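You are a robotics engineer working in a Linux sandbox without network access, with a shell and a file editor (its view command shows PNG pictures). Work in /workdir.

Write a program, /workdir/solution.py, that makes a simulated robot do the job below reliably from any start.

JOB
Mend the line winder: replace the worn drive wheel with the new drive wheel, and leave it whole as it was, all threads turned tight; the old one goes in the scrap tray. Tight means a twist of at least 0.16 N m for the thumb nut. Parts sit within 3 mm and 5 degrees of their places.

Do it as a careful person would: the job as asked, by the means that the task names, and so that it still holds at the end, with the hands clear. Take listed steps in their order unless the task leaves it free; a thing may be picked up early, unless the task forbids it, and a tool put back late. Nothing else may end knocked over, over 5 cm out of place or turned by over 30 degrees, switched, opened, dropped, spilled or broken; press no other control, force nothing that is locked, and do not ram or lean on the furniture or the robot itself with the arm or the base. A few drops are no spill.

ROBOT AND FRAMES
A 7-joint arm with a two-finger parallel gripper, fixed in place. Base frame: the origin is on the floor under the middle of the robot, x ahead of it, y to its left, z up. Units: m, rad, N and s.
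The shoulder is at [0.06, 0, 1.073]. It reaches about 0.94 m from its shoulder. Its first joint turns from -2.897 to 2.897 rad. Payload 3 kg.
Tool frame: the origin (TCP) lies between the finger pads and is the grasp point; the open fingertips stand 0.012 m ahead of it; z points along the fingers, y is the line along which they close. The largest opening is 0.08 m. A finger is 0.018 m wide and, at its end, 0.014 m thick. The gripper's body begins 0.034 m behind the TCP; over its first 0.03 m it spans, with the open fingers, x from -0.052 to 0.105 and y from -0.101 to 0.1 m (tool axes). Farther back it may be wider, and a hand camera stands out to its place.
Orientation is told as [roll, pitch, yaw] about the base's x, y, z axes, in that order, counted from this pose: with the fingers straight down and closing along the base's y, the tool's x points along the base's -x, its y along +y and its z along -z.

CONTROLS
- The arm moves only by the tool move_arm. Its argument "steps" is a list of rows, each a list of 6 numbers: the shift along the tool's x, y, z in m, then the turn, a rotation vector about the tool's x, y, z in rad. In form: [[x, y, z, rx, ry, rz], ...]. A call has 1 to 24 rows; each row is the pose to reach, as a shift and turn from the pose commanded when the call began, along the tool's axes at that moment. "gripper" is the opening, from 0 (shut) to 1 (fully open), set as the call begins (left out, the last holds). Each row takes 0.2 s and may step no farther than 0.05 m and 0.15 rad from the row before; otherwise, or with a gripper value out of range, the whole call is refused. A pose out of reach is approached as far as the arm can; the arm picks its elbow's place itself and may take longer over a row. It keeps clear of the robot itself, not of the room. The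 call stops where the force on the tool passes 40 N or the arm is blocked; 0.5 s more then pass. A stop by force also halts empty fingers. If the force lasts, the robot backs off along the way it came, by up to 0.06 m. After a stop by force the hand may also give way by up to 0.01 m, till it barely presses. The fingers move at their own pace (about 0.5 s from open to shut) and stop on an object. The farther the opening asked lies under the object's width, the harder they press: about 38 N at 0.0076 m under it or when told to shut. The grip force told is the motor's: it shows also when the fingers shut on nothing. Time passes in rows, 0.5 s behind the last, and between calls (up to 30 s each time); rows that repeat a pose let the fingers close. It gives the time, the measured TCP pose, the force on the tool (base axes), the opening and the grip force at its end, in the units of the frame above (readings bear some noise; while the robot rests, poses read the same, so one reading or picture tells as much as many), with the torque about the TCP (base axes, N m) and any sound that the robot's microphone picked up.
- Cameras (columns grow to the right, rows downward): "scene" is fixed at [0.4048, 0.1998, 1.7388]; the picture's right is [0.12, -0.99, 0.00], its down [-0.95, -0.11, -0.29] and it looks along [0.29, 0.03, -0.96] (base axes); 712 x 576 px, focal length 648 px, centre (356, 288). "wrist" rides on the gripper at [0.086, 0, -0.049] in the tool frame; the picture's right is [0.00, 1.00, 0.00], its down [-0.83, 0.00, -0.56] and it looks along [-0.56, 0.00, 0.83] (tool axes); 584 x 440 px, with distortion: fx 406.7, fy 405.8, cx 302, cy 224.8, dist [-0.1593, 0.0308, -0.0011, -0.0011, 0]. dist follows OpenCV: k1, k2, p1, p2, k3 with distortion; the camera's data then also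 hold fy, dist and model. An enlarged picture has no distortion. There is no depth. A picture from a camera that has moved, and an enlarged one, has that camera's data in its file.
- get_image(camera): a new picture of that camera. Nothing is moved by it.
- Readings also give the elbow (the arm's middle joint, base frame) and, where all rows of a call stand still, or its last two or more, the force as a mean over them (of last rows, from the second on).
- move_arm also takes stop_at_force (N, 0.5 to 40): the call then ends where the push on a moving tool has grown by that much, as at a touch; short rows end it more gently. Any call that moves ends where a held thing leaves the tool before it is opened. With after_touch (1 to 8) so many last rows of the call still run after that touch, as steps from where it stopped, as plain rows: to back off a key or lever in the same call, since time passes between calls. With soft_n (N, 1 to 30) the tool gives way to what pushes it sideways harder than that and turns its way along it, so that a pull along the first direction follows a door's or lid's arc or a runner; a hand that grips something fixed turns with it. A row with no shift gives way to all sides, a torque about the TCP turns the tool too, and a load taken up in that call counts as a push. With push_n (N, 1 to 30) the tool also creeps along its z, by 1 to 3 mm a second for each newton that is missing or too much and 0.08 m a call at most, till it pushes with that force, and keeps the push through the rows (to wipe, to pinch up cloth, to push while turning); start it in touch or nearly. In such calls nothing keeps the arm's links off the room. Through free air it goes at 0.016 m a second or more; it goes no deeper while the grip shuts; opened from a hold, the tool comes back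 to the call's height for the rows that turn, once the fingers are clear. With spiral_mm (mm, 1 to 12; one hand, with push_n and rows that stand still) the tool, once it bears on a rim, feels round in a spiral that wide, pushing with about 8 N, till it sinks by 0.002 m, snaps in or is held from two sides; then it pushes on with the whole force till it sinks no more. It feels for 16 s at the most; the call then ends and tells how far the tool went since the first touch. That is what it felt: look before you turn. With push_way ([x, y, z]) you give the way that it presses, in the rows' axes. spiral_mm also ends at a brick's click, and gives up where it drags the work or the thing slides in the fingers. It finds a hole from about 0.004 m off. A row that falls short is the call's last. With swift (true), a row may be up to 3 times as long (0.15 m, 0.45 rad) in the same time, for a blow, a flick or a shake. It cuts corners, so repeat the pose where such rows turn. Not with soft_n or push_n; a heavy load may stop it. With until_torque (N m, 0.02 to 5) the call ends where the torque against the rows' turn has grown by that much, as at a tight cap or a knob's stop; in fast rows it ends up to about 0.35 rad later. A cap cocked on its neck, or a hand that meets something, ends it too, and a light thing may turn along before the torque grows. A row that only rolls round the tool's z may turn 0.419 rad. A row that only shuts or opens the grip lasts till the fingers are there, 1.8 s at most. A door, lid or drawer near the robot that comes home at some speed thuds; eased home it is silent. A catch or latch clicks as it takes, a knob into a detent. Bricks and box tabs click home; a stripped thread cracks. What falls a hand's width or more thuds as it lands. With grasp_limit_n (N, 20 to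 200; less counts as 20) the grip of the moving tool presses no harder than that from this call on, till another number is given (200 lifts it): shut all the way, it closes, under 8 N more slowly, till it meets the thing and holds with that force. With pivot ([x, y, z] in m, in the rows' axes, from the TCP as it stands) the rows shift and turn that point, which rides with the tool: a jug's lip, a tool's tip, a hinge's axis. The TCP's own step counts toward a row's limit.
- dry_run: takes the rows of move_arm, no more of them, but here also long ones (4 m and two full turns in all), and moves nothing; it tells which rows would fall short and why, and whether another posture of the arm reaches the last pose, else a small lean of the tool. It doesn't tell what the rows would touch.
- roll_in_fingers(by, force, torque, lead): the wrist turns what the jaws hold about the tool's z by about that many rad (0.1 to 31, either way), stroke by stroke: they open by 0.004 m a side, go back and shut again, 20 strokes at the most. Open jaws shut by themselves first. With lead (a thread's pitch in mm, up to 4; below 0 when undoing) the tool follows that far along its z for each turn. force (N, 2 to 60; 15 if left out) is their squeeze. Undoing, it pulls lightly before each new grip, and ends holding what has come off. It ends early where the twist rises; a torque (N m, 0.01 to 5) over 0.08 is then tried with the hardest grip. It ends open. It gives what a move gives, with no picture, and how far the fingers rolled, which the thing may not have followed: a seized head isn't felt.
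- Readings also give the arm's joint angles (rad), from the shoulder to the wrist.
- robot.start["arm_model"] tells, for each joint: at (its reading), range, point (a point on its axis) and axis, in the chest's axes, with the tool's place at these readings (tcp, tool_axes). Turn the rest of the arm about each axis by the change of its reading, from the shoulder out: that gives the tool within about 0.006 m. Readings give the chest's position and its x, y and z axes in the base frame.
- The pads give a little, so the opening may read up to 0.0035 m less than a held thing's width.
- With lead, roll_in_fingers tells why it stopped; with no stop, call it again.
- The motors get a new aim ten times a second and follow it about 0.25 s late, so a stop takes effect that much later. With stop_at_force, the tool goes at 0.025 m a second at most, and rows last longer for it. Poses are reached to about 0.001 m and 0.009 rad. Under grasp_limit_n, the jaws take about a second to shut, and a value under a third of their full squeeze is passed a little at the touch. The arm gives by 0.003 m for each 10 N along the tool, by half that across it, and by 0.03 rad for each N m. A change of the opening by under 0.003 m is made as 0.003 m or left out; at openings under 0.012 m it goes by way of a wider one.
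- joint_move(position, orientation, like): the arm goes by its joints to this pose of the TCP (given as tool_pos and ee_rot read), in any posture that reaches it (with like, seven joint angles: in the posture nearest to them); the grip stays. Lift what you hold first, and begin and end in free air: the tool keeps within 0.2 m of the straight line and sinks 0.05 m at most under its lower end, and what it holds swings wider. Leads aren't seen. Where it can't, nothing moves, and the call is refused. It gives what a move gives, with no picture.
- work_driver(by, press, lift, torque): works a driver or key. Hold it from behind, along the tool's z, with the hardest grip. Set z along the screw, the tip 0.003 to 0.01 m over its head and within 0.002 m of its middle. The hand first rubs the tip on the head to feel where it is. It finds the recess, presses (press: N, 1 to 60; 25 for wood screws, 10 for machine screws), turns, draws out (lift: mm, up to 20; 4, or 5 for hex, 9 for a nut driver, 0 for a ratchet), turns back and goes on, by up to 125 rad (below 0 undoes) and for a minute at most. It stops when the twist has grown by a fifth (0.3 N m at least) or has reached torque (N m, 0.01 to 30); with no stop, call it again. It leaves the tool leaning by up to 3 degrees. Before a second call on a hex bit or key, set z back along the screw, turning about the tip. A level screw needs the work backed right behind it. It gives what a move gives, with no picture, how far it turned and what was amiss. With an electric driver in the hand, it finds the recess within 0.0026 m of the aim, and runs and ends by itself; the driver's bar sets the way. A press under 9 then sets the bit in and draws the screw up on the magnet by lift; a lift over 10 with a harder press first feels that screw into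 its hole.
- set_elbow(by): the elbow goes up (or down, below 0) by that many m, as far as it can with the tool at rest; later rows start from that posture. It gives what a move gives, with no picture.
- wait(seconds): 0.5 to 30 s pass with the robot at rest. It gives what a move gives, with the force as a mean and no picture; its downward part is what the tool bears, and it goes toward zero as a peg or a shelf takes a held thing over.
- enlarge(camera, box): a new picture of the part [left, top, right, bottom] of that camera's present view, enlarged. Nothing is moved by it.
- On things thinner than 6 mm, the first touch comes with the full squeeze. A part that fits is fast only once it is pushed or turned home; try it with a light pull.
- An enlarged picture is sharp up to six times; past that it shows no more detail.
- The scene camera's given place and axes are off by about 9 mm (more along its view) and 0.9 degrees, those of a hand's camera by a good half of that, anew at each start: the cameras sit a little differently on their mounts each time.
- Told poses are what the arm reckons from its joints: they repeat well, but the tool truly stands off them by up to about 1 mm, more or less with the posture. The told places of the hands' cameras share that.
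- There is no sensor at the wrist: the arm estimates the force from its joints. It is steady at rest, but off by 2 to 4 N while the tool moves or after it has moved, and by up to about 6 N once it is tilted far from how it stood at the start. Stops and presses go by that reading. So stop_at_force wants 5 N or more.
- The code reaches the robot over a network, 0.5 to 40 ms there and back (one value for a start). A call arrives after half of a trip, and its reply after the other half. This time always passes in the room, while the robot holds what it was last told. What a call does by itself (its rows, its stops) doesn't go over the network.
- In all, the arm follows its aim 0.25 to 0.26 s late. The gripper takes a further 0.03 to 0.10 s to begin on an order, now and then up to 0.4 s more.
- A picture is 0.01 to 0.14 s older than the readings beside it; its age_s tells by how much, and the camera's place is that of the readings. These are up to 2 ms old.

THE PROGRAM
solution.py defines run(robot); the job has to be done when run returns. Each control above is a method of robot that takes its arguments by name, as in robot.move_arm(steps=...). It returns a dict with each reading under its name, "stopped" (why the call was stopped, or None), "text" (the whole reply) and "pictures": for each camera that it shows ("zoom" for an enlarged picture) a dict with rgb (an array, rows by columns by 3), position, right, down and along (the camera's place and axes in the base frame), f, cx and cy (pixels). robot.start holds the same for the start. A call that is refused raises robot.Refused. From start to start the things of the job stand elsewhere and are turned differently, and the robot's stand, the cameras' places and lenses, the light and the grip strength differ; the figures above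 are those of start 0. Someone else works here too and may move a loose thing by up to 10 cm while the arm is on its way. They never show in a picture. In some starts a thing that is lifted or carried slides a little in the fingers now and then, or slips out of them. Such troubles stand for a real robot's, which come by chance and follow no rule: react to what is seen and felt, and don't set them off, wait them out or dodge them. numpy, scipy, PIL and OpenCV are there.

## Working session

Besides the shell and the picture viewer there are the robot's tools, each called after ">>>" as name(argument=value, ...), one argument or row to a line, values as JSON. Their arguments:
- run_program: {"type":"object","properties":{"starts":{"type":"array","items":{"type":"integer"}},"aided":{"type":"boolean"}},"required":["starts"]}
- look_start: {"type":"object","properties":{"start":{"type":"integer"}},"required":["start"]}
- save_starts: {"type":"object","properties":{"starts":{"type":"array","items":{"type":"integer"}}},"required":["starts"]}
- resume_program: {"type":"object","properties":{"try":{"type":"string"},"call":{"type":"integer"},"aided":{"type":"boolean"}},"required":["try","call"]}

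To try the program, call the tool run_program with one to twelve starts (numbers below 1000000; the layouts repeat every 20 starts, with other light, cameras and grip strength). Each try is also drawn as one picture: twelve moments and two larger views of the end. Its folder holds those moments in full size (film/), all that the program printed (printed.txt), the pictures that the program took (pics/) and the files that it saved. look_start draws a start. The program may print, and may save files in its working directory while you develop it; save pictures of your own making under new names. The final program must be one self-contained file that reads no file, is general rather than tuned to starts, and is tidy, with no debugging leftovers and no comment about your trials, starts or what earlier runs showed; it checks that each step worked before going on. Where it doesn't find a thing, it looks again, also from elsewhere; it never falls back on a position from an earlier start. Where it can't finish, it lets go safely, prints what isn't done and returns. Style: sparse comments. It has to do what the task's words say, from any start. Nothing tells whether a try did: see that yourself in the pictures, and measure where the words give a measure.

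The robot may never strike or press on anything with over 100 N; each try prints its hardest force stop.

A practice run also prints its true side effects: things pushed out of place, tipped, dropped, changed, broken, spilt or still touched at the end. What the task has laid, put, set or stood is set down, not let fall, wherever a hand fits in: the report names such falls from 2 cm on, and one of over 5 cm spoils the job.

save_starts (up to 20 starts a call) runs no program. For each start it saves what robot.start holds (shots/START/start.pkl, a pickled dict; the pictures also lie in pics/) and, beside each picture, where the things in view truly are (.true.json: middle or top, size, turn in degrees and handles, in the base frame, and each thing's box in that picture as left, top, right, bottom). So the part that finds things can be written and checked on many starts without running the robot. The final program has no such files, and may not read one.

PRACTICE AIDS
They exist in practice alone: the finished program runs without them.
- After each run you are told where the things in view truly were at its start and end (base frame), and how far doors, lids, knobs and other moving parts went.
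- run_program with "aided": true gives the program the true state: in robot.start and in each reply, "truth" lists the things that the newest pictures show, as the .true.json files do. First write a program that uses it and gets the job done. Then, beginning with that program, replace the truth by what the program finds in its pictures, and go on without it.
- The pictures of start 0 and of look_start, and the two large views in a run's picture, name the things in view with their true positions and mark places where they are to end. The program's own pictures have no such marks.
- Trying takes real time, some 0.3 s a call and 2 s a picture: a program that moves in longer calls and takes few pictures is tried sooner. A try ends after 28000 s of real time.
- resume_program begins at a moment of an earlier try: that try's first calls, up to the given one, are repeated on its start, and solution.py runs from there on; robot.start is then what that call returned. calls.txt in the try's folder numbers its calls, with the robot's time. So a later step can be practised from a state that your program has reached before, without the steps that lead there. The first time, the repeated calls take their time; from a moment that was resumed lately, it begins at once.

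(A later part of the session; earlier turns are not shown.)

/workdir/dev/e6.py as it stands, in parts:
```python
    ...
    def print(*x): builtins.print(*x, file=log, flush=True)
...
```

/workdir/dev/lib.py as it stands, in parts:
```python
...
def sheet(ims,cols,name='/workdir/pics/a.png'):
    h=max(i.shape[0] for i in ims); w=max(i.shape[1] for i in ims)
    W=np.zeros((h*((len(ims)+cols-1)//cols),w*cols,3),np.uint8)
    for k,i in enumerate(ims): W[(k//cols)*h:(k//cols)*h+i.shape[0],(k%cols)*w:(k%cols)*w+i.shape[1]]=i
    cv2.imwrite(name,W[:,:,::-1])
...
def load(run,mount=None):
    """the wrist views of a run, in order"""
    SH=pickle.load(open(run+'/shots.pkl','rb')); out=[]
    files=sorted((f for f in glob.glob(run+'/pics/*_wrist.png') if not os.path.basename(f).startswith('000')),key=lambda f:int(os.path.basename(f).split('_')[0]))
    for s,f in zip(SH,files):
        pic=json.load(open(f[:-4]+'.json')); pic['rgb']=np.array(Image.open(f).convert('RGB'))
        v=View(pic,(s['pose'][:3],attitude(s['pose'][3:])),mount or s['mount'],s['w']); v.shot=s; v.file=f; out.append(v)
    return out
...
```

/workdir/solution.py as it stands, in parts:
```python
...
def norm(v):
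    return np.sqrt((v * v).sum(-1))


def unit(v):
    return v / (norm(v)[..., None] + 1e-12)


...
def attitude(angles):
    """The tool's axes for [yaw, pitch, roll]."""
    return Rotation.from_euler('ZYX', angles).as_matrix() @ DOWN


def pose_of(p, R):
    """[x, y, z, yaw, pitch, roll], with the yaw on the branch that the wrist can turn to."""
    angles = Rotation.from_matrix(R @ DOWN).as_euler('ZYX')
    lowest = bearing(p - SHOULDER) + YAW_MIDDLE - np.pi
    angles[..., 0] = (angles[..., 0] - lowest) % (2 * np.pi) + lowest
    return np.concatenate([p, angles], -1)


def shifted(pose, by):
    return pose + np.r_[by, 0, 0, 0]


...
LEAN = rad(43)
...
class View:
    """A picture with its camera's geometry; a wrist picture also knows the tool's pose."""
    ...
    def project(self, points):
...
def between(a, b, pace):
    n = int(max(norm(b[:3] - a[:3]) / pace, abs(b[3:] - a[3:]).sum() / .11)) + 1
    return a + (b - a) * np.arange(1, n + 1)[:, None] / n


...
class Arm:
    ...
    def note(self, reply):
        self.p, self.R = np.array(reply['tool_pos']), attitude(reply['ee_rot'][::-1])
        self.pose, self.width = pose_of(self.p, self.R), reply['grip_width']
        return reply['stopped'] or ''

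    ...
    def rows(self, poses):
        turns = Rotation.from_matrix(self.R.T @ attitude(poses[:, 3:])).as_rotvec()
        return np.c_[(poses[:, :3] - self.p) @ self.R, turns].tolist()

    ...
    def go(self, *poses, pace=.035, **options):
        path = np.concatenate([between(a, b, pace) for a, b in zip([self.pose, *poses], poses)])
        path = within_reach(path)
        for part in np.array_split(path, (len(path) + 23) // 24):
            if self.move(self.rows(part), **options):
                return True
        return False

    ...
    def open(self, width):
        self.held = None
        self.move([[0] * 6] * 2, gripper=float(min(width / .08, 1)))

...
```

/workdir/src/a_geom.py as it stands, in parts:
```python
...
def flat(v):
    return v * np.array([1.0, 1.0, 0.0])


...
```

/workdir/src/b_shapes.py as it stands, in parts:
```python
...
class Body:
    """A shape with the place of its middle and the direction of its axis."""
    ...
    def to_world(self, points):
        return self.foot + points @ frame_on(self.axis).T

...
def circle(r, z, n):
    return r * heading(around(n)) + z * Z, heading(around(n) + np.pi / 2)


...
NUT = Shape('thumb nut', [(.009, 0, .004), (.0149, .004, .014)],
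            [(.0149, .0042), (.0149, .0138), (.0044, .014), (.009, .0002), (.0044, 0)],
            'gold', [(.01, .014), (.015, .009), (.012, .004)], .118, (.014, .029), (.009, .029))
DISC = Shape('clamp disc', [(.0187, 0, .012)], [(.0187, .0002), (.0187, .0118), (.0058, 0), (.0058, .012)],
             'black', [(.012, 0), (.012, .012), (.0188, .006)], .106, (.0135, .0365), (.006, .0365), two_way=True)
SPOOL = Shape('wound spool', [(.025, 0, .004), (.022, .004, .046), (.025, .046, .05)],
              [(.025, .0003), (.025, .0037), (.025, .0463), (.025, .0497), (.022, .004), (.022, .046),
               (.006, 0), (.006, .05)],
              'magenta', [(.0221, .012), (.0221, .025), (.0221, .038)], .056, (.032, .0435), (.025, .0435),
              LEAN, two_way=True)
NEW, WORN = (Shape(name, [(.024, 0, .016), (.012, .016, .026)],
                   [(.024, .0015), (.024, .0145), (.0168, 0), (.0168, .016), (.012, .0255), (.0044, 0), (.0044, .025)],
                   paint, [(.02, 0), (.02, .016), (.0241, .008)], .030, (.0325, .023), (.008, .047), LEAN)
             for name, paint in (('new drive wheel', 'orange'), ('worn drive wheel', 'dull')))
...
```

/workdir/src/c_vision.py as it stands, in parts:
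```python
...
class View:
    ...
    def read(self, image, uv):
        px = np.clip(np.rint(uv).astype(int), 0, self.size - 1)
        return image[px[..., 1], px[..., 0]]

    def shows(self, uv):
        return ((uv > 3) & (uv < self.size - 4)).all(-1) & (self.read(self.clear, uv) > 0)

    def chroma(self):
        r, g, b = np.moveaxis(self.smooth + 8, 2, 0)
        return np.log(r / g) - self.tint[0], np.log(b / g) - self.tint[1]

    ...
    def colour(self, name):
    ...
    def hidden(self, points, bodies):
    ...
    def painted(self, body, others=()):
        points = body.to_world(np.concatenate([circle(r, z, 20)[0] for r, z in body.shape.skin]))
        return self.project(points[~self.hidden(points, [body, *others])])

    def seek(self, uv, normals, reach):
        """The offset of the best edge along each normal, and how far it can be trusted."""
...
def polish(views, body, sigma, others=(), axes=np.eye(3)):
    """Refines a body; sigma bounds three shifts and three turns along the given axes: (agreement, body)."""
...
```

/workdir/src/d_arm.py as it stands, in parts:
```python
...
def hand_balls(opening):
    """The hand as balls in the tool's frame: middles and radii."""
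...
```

View /workdir/pics/a.png

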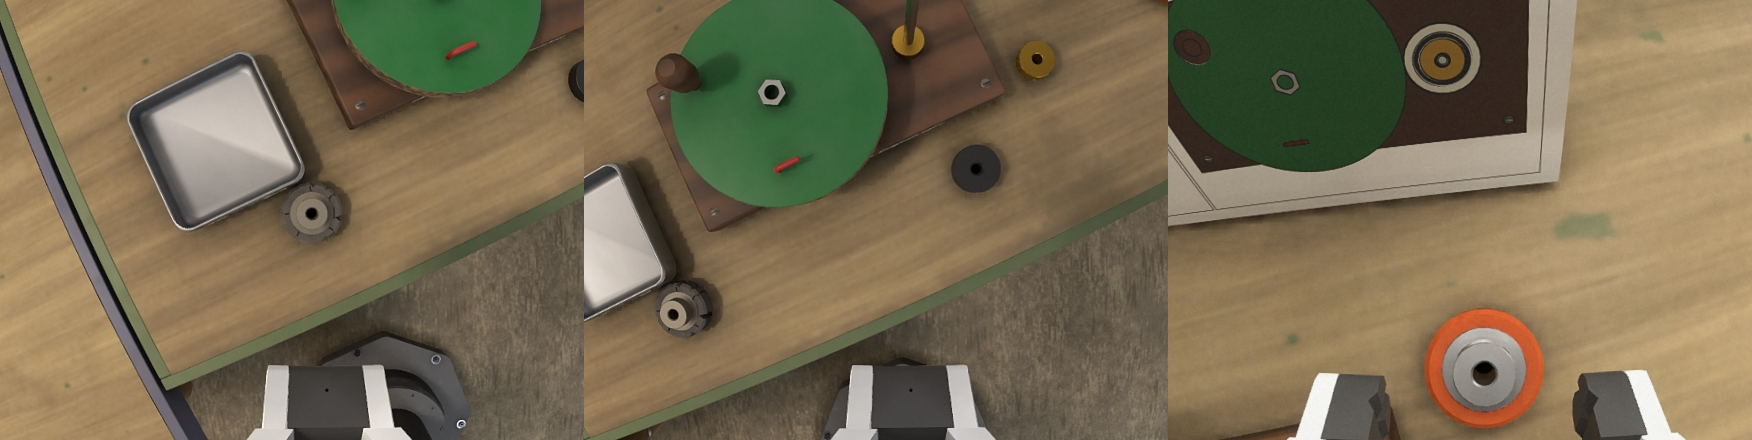

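```bash
cd /workdir; dev/lg 009_start13 372 400; cat runs/009_start16/calls.txt | sed -n 148,156p | cut -c1-260; cat > dev/s2.py <<'E'
def run(robot):
    arm=Arm(robot); log=open('log.txt','w')
    def L(*a): print(*a,file=log,flush=True)
    arm.note(robot.wait(seconds=.5))
    def J(): o=robot.wait(seconds=.5); return o['joint angles'],o['elbow']
    L(arm.pose,J())
    for yaw in (3.14,3.4):
        goal=pose_of(np.array([.929,-.004,.87]),attitude([yaw,LEAN,0]))
        for pace in (1,.04,.01):
            path=np.r_[between(arm.pose,goal,pace)[:20],[shifted(goal,-Z*.05)],[shifted(goal,-Z*.097)]]
            L(yaw,pace,len(path),robot.dry_run(steps=arm.rows(path))['text'])
    for p in between(arm.pose,goal,.03):
        o=robot.move_arm(steps=arm.rows(p[None])); arm.note(o); L(p.round(3),arm.pose.round(3),o['joint angles'],o['time_s'],o['stopped'])
E
cat src/*.py dev/s2.py > solution.py
```

```text
  372 #128    ! move_arm [0.857, 0.2082, 0.8205] [-0.007, 0.754, -2.627] F [-1.4, -0.1, 1.4] w 0.0445 ["stopped in row 5: TOUCH
  372 #128  pick RAISED Blocked the hand met something on its way down
  372 #128  back_off
  374 #129  pick new [0.8586 0.2090 0.7529] tilt 1 err[0.6 -1.0 -0.1] tt 0
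  374 #130    plan_grip -> ([0.858 0.208 0.774 3.649 0.751 -0.024], 0.0230, True)
  376 #133    match -> (0.8957, new [0.8582 0.2094 0.7511] tilt 1 err[0.2 -0.6 -1.9] tt 0)
  380 #136    ! move_arm [0.8567, 0.2092, 0.8191] [-0.023, 0.749, -2.635] F [-1.0, -0.4, 0.9] w 0.0445 ["stopped in row 5: TOUCH
  380 #136  pick RAISED Blocked the hand met something on its way down
  380 #136  back_off
  382 #137  pick new [0.8582 0.2094 0.7511] tilt 1 err[0.2 -0.6 -1.9] tt 0
  382 #138    plan_grip -> ([0.857 0.208 0.772 3.647 0.751 -0.027], 0.0230, True)
  384 #141    match -> (0.8850, new [0.8587 0.2093 0.7519] tilt 1 err[0.7 -0.7 -1.1] tt 0)
  387 #144    ! move_arm [0.8575, 0.2081, 0.8183] [-0.023, 0.749, -2.637] F [-0.6, -1.2, 1.4] w 0.0445 ["stopped in row 5: TOUCH
  387 #144  pick RAISED Blocked the hand met something on its way down
  387 #144  back_off
  390 #145  pick new [0.8587 0.2093 0.7519] tilt 1 err[0.7 -0.7 -1.1] tt 0
  390 #146    plan_grip -> ([0.858 0.208 0.773 3.644 0.752 -0.030], 0.0230, True)
  392 #149    match -> (0.8968, new [0.8570 0.2093 0.7519] tilt 1 err[-1.0 -0.7 -1.1] tt 0)
  395 #152    ! move_arm [0.8568, 0.2086, 0.8192] [-0.031, 0.756, -2.642] F [-0.2, -1.8, 1.0] w 0.0445 ["stopped in row 5: TOUCH
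  395 #152  pick RAISED Blocked the hand met something on its way down
  395 #152  back_off
  397 #153  pick new [0.8570 0.2093 0.7519] tilt 1 err[-1.0 -0.7 -1.1] tt 0
  397 #154    plan_grip -> ([0.856 0.208 0.773 3.645 0.750 -0.030], 0.0230, True)
  399 #157    match -> (0.8947, new [0.8579 0.2101 0.7520] tilt 1 err[-0.1 0.1 -1.0] tt 0)
148 417.6 s get_image
149 419.0 s move_arm
150 421.4 s move_arm
151 421.4 s get_image
152 421.6 s dry_run
153 421.6 s dry_run
154 421.7 s dry_run
155 421.7 s dry_run
156 421.7 s dry_run
```

>>> resume_program(
  try="009_start16",
  call=151,
)

```text
start 16: the program crashed; ended at 425 s after 11 calls; force stops 0; side effects: none; picture: runs/010_start16/film.png
truly, at the start (base frame, m): new drive wheel middle [0.711, 0.045, 0.753], turned -102.0 degrees; wound spool middle [0.845, 0.124, 0.821], turned -45.0 degrees; clamp disc middle [0.845, 0.124, 0.852], turned -45.0 degrees; thumb nut middle [0.845, 0.124, 0.865], turned -45.0 degrees; worn drive wheel middle [0.845, 0.124, 0.783], turned -45.0 degrees; scrap top [0.608, 0.318, 0.744], turned -45.0 degrees; scrap tray middle [0.608, 0.318, 0.752], turned -45.0 degrees
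truly, at the end (base frame, m): new drive wheel middle [0.845, 0.124, 0.783], turned -92.0 degrees; wound spool middle [0.931, -0.004, 0.765], turned 16.0 degrees; clamp disc middle [0.676, 0.11, 0.746], turned -76.0 degrees; thumb nut middle [0.832, 0.009, 0.747], turned 0.0 degrees; worn drive wheel middle [0.609, 0.319, 0.757], turned -93.0 degrees; scrap top [0.608, 0.318, 0.744], turned -45.0 degrees; leaflet middle [1.042, 0.206, 0.873], turned -54.0 degrees; scrap tray middle [0.608, 0.318, 0.752], turned -45.0 degrees; card of kite line middle [1.096, -0.212, 0.748], turned 41.0 degrees; roll of tail ribbon middle [1.191, -0.124, 0.749], turned -45.0 degrees
Traceback (most recent call last):
  File "solution.py", line 1160, in run
    o=robot.move_arm(steps=arm.rows(p[None])); arm.note(o); L(p.round(3),arm.pose.round(3),o['joint angles'],o['time_s'],o['stopped'])
Refused: row 1 steps farther than a row can; nothing moved
```

```bash
cd /workdir; cat runs/010_start16/log.txt | cut -c1-330; dev/lg 009_start13 355 372;  wc -l src/*.py
```

```text
[ 0.8435      0.1236      0.9048      3.30918531  0.763      -0.009     ] ([0.276, 1.138, -0.424, 0.752, -2.487, -0.571, -0.354], [0.3761, 0.0539, 1.137])
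3.14 1 4 would fall short: row 1, 2, 3, 4 (row 1: joint 5, 6 at its end (1 is at the shoulder); short by 0.069 m and 0.087 rad; another posture of the arm reaches the last pose)
3.14 0.04 6 would fall short: row 1, 2, 3, 4, 5, 6 (row 1: joint 5, 6 at its end (1 is at the shoulder); short by 0.03 m and 0.035 rad; another posture of the arm reaches the last pose)
3.14 0.01 18 would fall short: row 1, 2, 3, 4, 5, 6, 7, 8, 9, 10, 11, 12, 13, 14, 15, 16, 17, 18 (row 1: joint 6 at its end (1 is at the shoulder); short by 0.005 m and 0.0 rad; another posture of the arm reaches the last pose)
3.4 1 4 would fall short: row 1, 2, 3, 4 (row 1: joint 5, 6 at its end (1 is at the shoulder); short by 0.069 m and 0.035 rad; another posture of the arm reaches the last pose)
3.4 0.04 6 would fall short: row 1, 2, 3, 4, 5, 6 (row 1: joint 5, 6 at its end (1 is at the shoulder); short by 0.03 m and 0.017 rad; another posture of the arm reaches the last pose)
3.4 0.01 18 would fall short: row 2, 3, 4, 5, 6, 7, 8, 9, 10, 11, 12, 13, 14, 15, 16, 17, 18 (row 2: joint 5, 6 at its end (1 is at the shoulder); short by 0.011 m and 0.0 rad; another posture of the arm reaches the last pose)
[ 0.858  0.102  0.899  3.324  0.761 -0.008] [ 0.846  0.12   0.904  3.307  0.763 -0.009] [0.216, 1.159, -0.278, 0.677, -2.702, -0.578, -0.241] 424.6 None
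[ 0.872  0.081  0.893  3.339  0.759 -0.006] [ 0.847  0.119  0.904  3.307  0.763 -0.009] [0.215, 1.169, -0.283, 0.656, -2.7, -0.586, -0.239] 425.3 None
  360 #117    ! move_arm [0.5006, 0.4226, 0.7783] [-0.006, 0.757, -2.449] F [-1.0, -0.2, 2.1] w 0.0226 ["stopped in row 6: TOUCH
  360 #118    match -> (0.7272, worn [0.5017 0.4233 0.7580] tilt 2 err[-0.3 -0.7 1.0] tt 1)
  360 #118    lower -> 0.0006
  362 #121    match -> (0.7559, worn [0.5020 0.4235 0.7545] tilt 1 err[-0.0 -0.5 -2.5] tt 0)
  362 #121  pick new [0.8591 0.2089 0.7527] tilt 0 err[1.1 -1.1 -0.3] tt 0
  362 #122    plan_grip -> ([0.858 0.208 0.774 3.665 0.750 0.000], 0.0230, True)
  368 #125    match -> (0.8960, new [0.8586 0.2090 0.7529] tilt 1 err[0.6 -1.0 -0.1] tt 0)
  372 #128    ! move_arm [0.857, 0.2082, 0.8205] [-0.007, 0.754, -2.627] F [-1.4, -0.1, 1.4] w 0.0445 ["stopped in row 5: TOUCH
  372 #128  pick RAISED Blocked the hand met something on its way down
  372 #128  back_off
   91 src/a_geom.py
  122 src/b_shapes.py
  262 src/c_vision.py
  107 src/d_arm.py
  123 src/e_bench.py
  442 src/f_job.py
 1147 total
```

```bash
cd /workdir; ls runs/009_start13/film | tr '\n' ' '; cat > dev/s2.py <<'E'
import pickle
def run(robot):
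    arm=Arm(robot); log=open('log.txt','w'); out=[]
    def L(*a): print(*a,file=log,flush=True)
    sc=robot.start['pictures']['scene']; v=View(sc)
    arm.open(.04)
    P=np.array([.56,-.02,1.02])
    for yaw,pitch in ((0,0),(.8,0),(1.57,0),(2.4,0),(3.14,0)):
        arm.go(pose_of(P,attitude([yaw,pitch,0])))
        c=v.project(P+Z*.08); b=[int(c[0]-110),int(c[1]-110),int(c[0]+110),int(c[1]+110)]
        b=[max(b[0],0),max(b[1],0),min(b[2],711),min(b[3],575)]
        o=robot.enlarge(camera='scene',box=b); out.append((o['pictures']['zoom'],arm.pose,arm.width))
    pickle.dump(out,open('z.pkl','wb'))
    arm.go(pose_of(np.array([.8,-.1,1.05]),attitude([0,0,0])))
    o=robot.move_arm(steps=arm.rows(between(arm.pose,shifted(arm.pose,X*.15),.03))); L(o['text']); arm.note(o)
    o=robot.move_arm(steps=arm.rows(between(arm.pose,shifted(arm.pose,-X*.05),.03))); L(o['tool_pos']); arm.note(o)
    arm.go(pose_of(np.array([.6,0,1.05]),attitude([-1.7,0,0])))
    path=between(arm.pose,pose_of(np.array([.75,0,.95]),attitude([3.3,.75,0])),1)[1::3]
    q=Rotation.from_matrix(arm.R.T@attitude(path[:,3:])).as_quat()
    L(robot.dry_run(steps=arm.rows(path))['text'])
    prev=np.array([0,0,0,1.])
    for k in range(len(q)):
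        if q[k]@prev<0:q[k]*=-1
        prev=q[k]
    w=unit(q[:,:3])*2*np.arctan2(norm(q[:,:3]),q[:,3])[:,None]
    L(robot.dry_run(steps=np.c_[(path[:,:3]-arm.p)@arm.R,w].tolist())['text'])
    o=robot.joint_move(position=[.6,0,1.05],orientation=[0,0,.8],like=[0,0,0,2,0,1.2,-.8]); L(o['text'])
E
cat src/*.py dev/s2.py > solution.py
```

```text
00_0s.png 01_16s.png 02_32s.png 03_46s.png 04_121s.png 05_254s.png 06_283s.png 07_317s.png 08_356s.png 09_397s.png 10_442s.png 11_476s.png 
```

>>> run_program(
  starts=[18],
)

```text
start 18: the program ran to its end; ended at 29 s after 19 calls; force stops 0; side effects: none; picture: runs/011_start18/film.png
truly, at the start (base frame, m): new drive wheel middle [0.664, -0.01, 0.753], turned 140.0 degrees; wound spool middle [0.704, 0.124, 0.821], turned -45.0 degrees; clamp disc middle [0.704, 0.124, 0.852], turned -45.0 degrees; thumb nut middle [0.704, 0.124, 0.865], turned -45.0 degrees; worn drive wheel middle [0.704, 0.124, 0.783], turned -45.0 degrees; scrap top [0.467, 0.318, 0.744], turned -45.0 degrees
truly, at the end (base frame, m): new drive wheel middle [0.664, -0.01, 0.753], turned 140.0 degrees; wound spool middle [0.704, 0.124, 0.821], turned -45.0 degrees; clamp disc middle [0.704, 0.124, 0.852], turned -45.0 degrees; thumb nut middle [0.704, 0.124, 0.865], turned -45.0 degrees; worn drive wheel middle [0.704, 0.124, 0.783], turned -45.0 degrees; scrap top [0.467, 0.318, 0.744], turned -45.0 degrees
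truly, parts that move: brown mailer left inner wall turns from 90 (shut) to 0 (open) degrees: -0 at the start, -0 to -0 on the way, -0 at the end; brown mailer left wall top turns from 90 (shut) to 0 (open) degrees: -0 at the start, -0 to -0 on the way, -0 at the end
```

```bash
cd /workdir; cut -c1-300 runs/011_start18/log.txt | grep -v chest; python3 - <<'E'
exec(open('dev/lib.py').read())
Zs=pickle.load(open('runs/011_start18/z.pkl','rb')); ims=[]
for pic,pose,w in Zs:
    v=View(pic); im=v.rgb.copy(); P,r=hand_balls(w); R=attitude(pose[3:])
    for p in v.project(pose[:3]+P@R.T): cv2.circle(im,tuple(int(a) for a in p),1,(255,0,0),-1)
    for z in (-.1,-.15):
        for y in (-.1,.1):
            for x in (-.03,.03): cv2.circle(im,tuple(int(a) for a in v.project(pose[:3]+R@[x,y,z])),3,(0,255,0) if y>0 else (0,120,255),-1)
    ims.append(cv2.resize(im,(520,520)))
ims.append(cv2.resize(np.array(Image.open('runs/009_start13/film/09_397s.png').convert('RGB')),(520,420)))
sheet(ims,3)
E
```

```text
time_s: 19.1
tool_pos: [0.8375, -0.1005, 1.0494]
ee_rot: [-0.005, -0.004, -0.005]
contact_force: [-0.1, 0.1, -1.3]
ft_torque: [0.18, 0.02, 0.03]
grip_width: 0.04
grasp_force: 0.0
joint angles: [-0.063, 1.107, -0.276, 0.393, 0.243, 1.651, -0.162]
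elbow: [0.3758, -0.0419, 1.144]
out of reach, approached as far as the arm can: row 2 (row 2: the arm is stretched; short by 0.013 m and 0.0 rad)
joints allow a turn about the tool's z of: [2.269, -3.491]
[0.787, -0.0999, 1.0501]
would fall short: row 12, 13, 14, 15, 16, 17, 18 (row 12: joint 7 at its end (1 is at the shoulder); short by 0.003 m and 1.868 rad; another posture of the arm reaches the last pose)
every row is in reach
time_s: 28.5
tool_pos: [0.6004, -0.0007, 1.0504]
ee_rot: [0.004, 0.0, 0.796]
contact_force: [0.7, 0.0, -0.3]
ft_torque: [0.22, 0.11, -0.03]
grip_width: 0.04
grasp_force: 0.0
joint angles: [0.361, 0.0, -0.363, 2.124, 0.003, 1.021, -0.801]
elbow: [0.143, -0.0001, 1.3891]
```

View /workdir/pics/a.png

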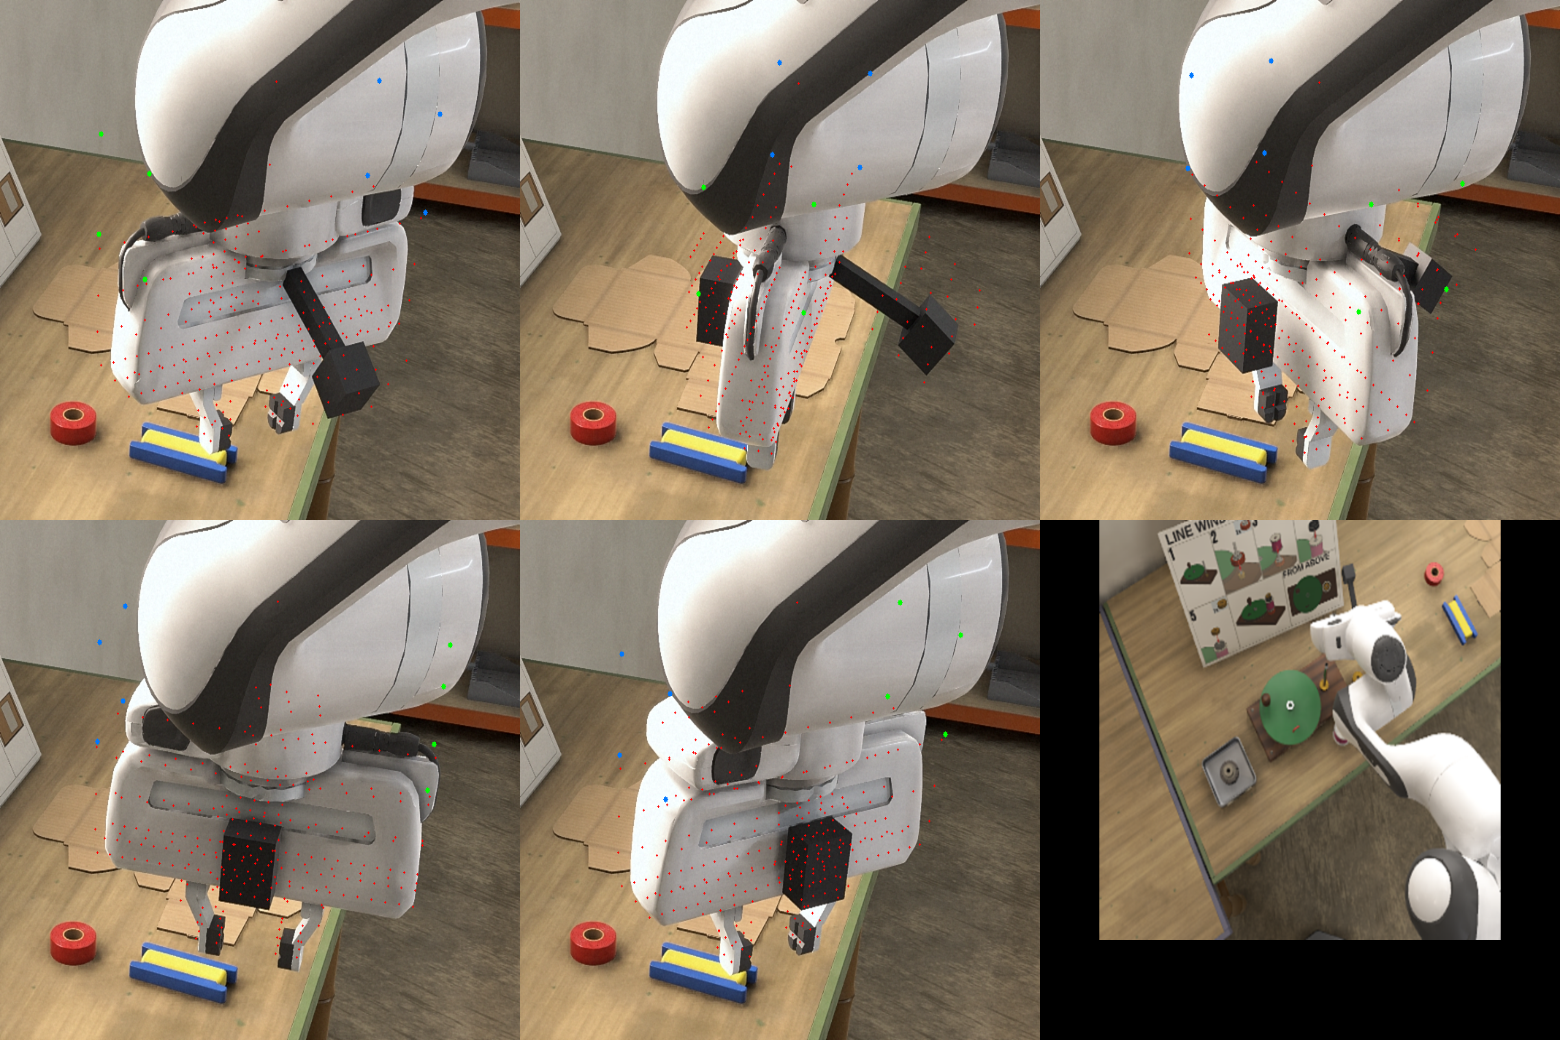

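```bash
cd /workdir; python3 - <<'E'
s=open('dev/lib.py').read()
s=s.replace("mount or s['mount'],s['w']); v.shot=s","mount or s['mount'],s['w'],s.get('tint',np.zeros(2))); v.shot=s")
s+='''SHAPES={s.name:s for s in (NUT,DISC,SPOOL,NEW,WORN)}
'''
open('dev/lib.py','w').write(s)
E
cat > dev/t9.py <<'E'
exec(open('dev/lib.py').read())
import collections,sys
np.set_printoptions(precision=2)
VS=[v for r in sorted(glob.glob('runs/009_*')) for v in load(r)[10:]]
rows=collections.defaultdict(list); col=collections.defaultdict(list)
for v in VS:
    for n,T in v.shot['truth'].items():
        if n not in SHAPES or T.get('tilt',0)>1: continue
        sh=SHAPES[n]; b=Body(sh,np.array(T['centre'])); d=norm(b.pos-v.eye)
        others=[Body(SHAPES[m],np.array(t['centre'])) for m,t in v.shot['truth'].items() if m in SHAPES and m!=n]
        if not v.shows(v.project(b.pos+Z*sh.height/2)): continue
        uv=v.painted(b,others)
        if len(uv)>10:
            red,blue=v.chroma(); v.colour('wood'); light=v.smooth.max(2)+8; lev=np.percentile(light[v.cache['wood']],60) if v.cache['wood'].mean()>.02 else 150
            col[n].append(np.c_[v.read(red,uv),v.read(blue,uv),v.read(light,uv)/lev,v.read(v.colour(sh.paint),uv)])
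        if d>.2: continue
        # height is known for resting parts: fit only x, y
        if v.shot['held'] and v.shot['held'][0]==n: continue
        q,b=polish([v],b,[.002,.002,1e-5,1e-4,1e-4,1e-4],others)
        if q<.5: continue
        for k,(r,z) in enumerate(sh.rings):
            P,T_=circle(r,z,90); W=b.to_world(P); ok=~v.hidden(W,[b]+others)
            if ok.sum()<5: continue
            uv=v.project(W[ok]); t=unit(v.project(W[ok]+1e-4*T_[ok])-uv); nn=np.stack([-t[:,1],t[:,0]],1)
            off,w=v.seek(uv,nn,3); dr=((v.project(W[ok]+1e-3*unit(flat(P[ok])))-uv)*nn).sum(1); dz=((v.project(W[ok]+1e-3*Z)-uv)*nn).sum(1)
            rows[n,k].append(np.c_[dr,dz,off][w>.5])
for (n,k),o in sorted(rows.items()):
    o=np.concatenate(o)
    if len(o)<20: continue
    r_=least_squares(lambda d:np.r_[o[:,:2]@d-o[:,2],d*2],[0,0],loss='cauchy',f_scale=.5)
    print(n,SHAPES[n].rings[k],r_.x,len(o),np.median(abs(r_.fun)).round(2))
for n,c in col.items():
    c=np.concatenate(c); print(n,len(c),*np.percentile(c[:,:3],[5,25,50,75,95],axis=0).T,c[:,3].mean().round(2))
E
python3 dev/t9.py
```

```text
clamp disc (0.0187, 0.0002) [0.16 0.28] 1294 0.19
clamp disc (0.0187, 0.0118) [ 0.17 -0.02] 2168 0.39
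clamp disc (0.0058, 0.012) [0.05 0.25] 1423 0.32
new drive wheel (0.024, 0.0015) [-0.05  0.22] 866 0.28
new drive wheel (0.024, 0.0145) [ 0.04 -0.45] 2117 0.17
new drive wheel (0.0168, 0.016) [-0.12  0.06] 2074 0.28
new drive wheel (0.012, 0.0255) [-0.11  0.27] 2013 0.54
thumb nut (0.0149, 0.0042) [0.01 0.03] 1424 0.35
thumb nut (0.0149, 0.0138) [-0.06  0.15] 2607 0.41
thumb nut (0.0044, 0.014) [ 0.12 -0.22] 2769 0.6
thumb nut (0.009, 0.0002) [2.69 2.  ] 82 0.29
worn drive wheel (0.024, 0.0015) [-0.07  0.18] 867 0.32
worn drive wheel (0.024, 0.0145) [-0.02 -0.58] 1333 0.35
worn drive wheel (0.0168, 0.016) [-0.12 -0.34] 1058 0.33
worn drive wheel (0.012, 0.0255) [-0.22 -0.12] 1054 0.51
wound spool (0.025, 0.0003) [0.09 0.05] 1679 0.18
wound spool (0.025, 0.0037) [ 0.23 -1.84] 1955 0.49
wound spool (0.025, 0.0463) [0.05 0.16] 1868 0.22
wound spool (0.025, 0.0497) [-0.01 -0.06] 3030 0.39
wound spool (0.022, 0.004) [-0.01  0.26] 1382 0.14
wound spool (0.006, 0.05) [0.13 0.13] 1448 0.24
wound spool 1035 [0.11 0.56 0.86 0.95 1.02] [-0.07  0.15  0.33  0.45  0.52] [0.67 0.83 0.91 1.02 1.19] 0.78
clamp disc 1561 [0.   0.02 0.04 0.06 0.16] [-0.27 -0.09 -0.05 -0.03 -0.01] [0.26 0.36 0.42 0.51 0.8 ] 0.69
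thumb nut 2097 [0.01 0.24 0.27 0.29 0.38] [-1.21 -0.97 -0.92 -0.71 -0.35] [0.51 0.71 0.88 1.11 1.85] 0.9
worn drive wheel 753 [0.04 0.07 0.09 0.11 0.21] [-0.25 -0.12 -0.1  -0.08 -0.05] [0.35 0.51 0.61 0.67 0.86] 0.84
new drive wheel 1478 [0.33 0.66 0.75 0.78 0.8 ] [-0.67 -0.59 -0.53 -0.44 -0.3 ] [0.58 0.93 1.14 1.21 1.31] 0.88
```

```bash
cd /workdir; ls; wc -l src/*.py; cat src/a_geom.py src/b_shapes.py
```

```text
dev
pics
runs
shots
solution.py
src
start0
   91 src/a_geom.py
  122 src/b_shapes.py
  262 src/c_vision.py
  107 src/d_arm.py
  123 src/e_bench.py
  442 src/f_job.py
 1147 total
"""Mend the line winder: swap its drive wheel, rebuild the stack and tighten the thumb nut."""
import itertools
from dataclasses import dataclass, field

import cv2
import numpy as np
from scipy import ndimage
from scipy.optimize import least_squares
from scipy.spatial.transform import Rotation

X, Y, Z = np.eye(3)
DOWN = np.diag([-1.0, 1.0, -1.0])
SHOULDER = np.array([0.06, 0.0, 1.073])
YAW_MIDDLE, YAW_SWING = .785, 2.72      # the wrist's range, counted from the arm's bearing
rad = np.radians


class Trouble(Exception):
    """The job cannot go on."""


class Slipped(Exception):
    """The held part has left the fingers."""


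class Blocked(Exception):
    """A step did not go as planned and may be tried anew."""


# ---------------------------------------------------------------- geometry

def norm(v):
    return np.sqrt((v * v).sum(-1))


def unit(v):
    return v / (norm(v)[..., None] + 1e-12)


def flat(v):
    return v * np.array([1.0, 1.0, 0.0])


def heading(a):
    return np.stack([np.cos(a), np.sin(a), np.zeros_like(a)], -1)


def bearing(v):
    return np.arctan2(v[..., 1], v[..., 0])


def around(n):
    return np.arange(n) * 2 * np.pi / n


def span(half, step):
    return np.arange(-round(half / step), round(half / step) + 1) * step


def grid(*axes):
    return np.stack(np.meshgrid(*axes, indexing='ij'), -1).reshape(-1, len(axes)).astype(float)


def turn(w):
    return cv2.Rodrigues(np.asarray(w, float))[0]


def tilt_of(axis):
    return np.arccos(np.clip(axis[..., 2], -1, 1))


def frame_on(axis):
    side = np.array([-axis[1], axis[0], 0.0])
    return turn((unit(side) if norm(side) > 1e-9 else X) * tilt_of(axis))


def attitude(angles):
    """The tool's axes for [yaw, pitch, roll]."""
    return Rotation.from_euler('ZYX', angles).as_matrix() @ DOWN


def pose_of(p, R):
    """[x, y, z, yaw, pitch, roll], with the yaw on the branch that the wrist can turn to."""
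    angles = Rotation.from_matrix(R @ DOWN).as_euler('ZYX')
    lowest = bearing(p - SHOULDER) + YAW_MIDDLE - np.pi
    angles[..., 0] = (angles[..., 0] - lowest) % (2 * np.pi) + lowest
    return np.concatenate([p, angles], -1)


def shifted(pose, by):
    return pose + np.r_[by, 0, 0, 0]


# ---------------------------------------------------------------- the machine

@dataclass(eq=False)
class Shape:
    """A body of revolution; heights count from its underside."""
    name: str
    solids: list                                # (radius, from, to)
    rings: list = field(default_factory=list)   # (radius, height) of its edges
    paint: str = ''
    skin: list = field(default_factory=list)    # (radius, height) where the paint shows
    seat: float = 0.0                           # underside above the bench when assembled
    hold: tuple = ()                            # height of the TCP and width, in the working grip
    waist: tuple = ()                           # middle and width of the part to grip when it has toppled
    lean: float = 0.0                           # pitch of the tool in the working grip
    two_way: bool = False                       # both ends are alike

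    @property
    def height(self):
        return max(s[2] for s in self.solids)

    @property
    def radius(self):
        return max(s[0] for s in self.solids)


@dataclass
class Body:
    """A shape with the place of its middle and the direction of its axis."""
    shape: Shape
    pos: np.ndarray
    axis: np.ndarray = field(default_factory=Z.copy)

    @property
    def foot(self):
        return self.pos - self.axis * self.shape.height / 2

    @property
    def lowest(self):
        side = np.sin(tilt_of(self.axis))
        return self.foot[2] + min(z * self.axis[2] - r * side for r, *ends in self.shape.solids for z in ends)

    @property
    def upright(self):
        return tilt_of(self.axis) < rad(10)

    @property
    def hull(self):
        return self.to_world(np.concatenate([circle(r, z, 16)[0] for r, *ends in self.shape.solids for z in ends]))

    def to_world(self, points):
        return self.foot + points @ frame_on(self.axis).T

    def to_own(self, points):
        return (points - self.foot) @ frame_on(self.axis)

    def moved(self, p, R=np.eye(3)):
        return Body(self.shape, p + R @ self.pos, R @ self.axis)

    def seen_from(self, p, R):
        return Body(self.shape, R.T @ (self.pos - p), R.T @ self.axis)

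    def set_on(self, z):
        return self.moved(Z * (z - self.lowest))

    def gap(self, points):
        own = self.to_own(points)
        out = norm(own[..., :2])
        return np.min([outside(np.stack([out - r, abs(own[..., 2] - (a + b) / 2) - (b - a) / 2], -1))
                       for r, a, b in self.shape.solids], 0)


@dataclass
class Box:
    pos: np.ndarray
    R: np.ndarray
    size: np.ndarray

    def gap(self, points):
        return outside(abs((points - self.pos) @ self.R) - self.size / 2)


def outside(excess):
    return norm(np.maximum(excess, 0)) + np.minimum(excess.max(-1), 0)


def circle(r, z, n):
    return r * heading(around(n)) + z * Z, heading(around(n) + np.pi / 2)


def standing(shape, base):
    """The shape as it sits in the assembled winder, over the given point of the bench."""
    return Body(shape, base + Z * (shape.seat + shape.height / 2))


# The spindle stands far above spool and wheel: the tool leans, so that it passes between palm and camera.
LEAN = rad(43)
NUT = Shape('thumb nut', [(.009, 0, .004), (.0149, .004, .014)],
            [(.0149, .0042), (.0149, .0138), (.0044, .014), (.009, .0002), (.0044, 0)],
            'gold', [(.01, .014), (.015, .009), (.012, .004)], .118, (.014, .029), (.009, .029))
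DISC = Shape('clamp disc', [(.0187, 0, .012)], [(.0187, .0002), (.0187, .0118), (.0058, 0), (.0058, .012)],
             'black', [(.012, 0), (.012, .012), (.0188, .006)], .106, (.0135, .0365), (.006, .0365), two_way=True)
SPOOL = Shape('wound spool', [(.025, 0, .004), (.022, .004, .046), (.025, .046, .05)],
              [(.025, .0003), (.025, .0037), (.025, .0463), (.025, .0497), (.022, .004), (.022, .046),
               (.006, 0), (.006, .05)],
              'magenta', [(.0221, .012), (.0221, .025), (.0221, .038)], .056, (.032, .0435), (.025, .0435),
              LEAN, two_way=True)
NEW, WORN = (Shape(name, [(.024, 0, .016), (.012, .016, .026)],
                   [(.024, .0015), (.024, .0145), (.0168, 0), (.0168, .016), (.012, .0255), (.0044, 0), (.0044, .025)],
                   paint, [(.02, 0), (.02, .016), (.0241, .008)], .030, (.0325, .023), (.008, .047), LEAN)
             for name, paint in (('new drive wheel', 'orange'), ('worn drive wheel', 'dull')))
STACK = (WORN, SPOOL, DISC, NUT)
CRANK = Shape('crank disc', [(.08, 0, .016)], [(.08, .016)], 'green', [(.07, .016), (.03, .016)], .029)
SPINDLE = Shape('spindle', [(.012, 0, .030), (.004, .030, .134)])
KNOB = Shape('crank knob', [(.014, 0, .05)], seat=.045)
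FITTINGS = Shape('hook and nut on the crank', [(.06, 0, .012)], seat=.045)
CRANK_GAP, KNOB_ARM = .105, .06
THREAD_START, THREAD_PITCH, TIGHT = .1255, 1.25, .16
BOARD_SIZE, BOARD_MIDDLE = np.array([.26, .13, .018]), .075
TRAY_WIDTH, TRAY_HEIGHT, TRAY_FLOOR = .11, .025, .004
CARD_WIDTH, CARD_HEIGHT, CARD_LEAN = .42, .33, rad(36)
```

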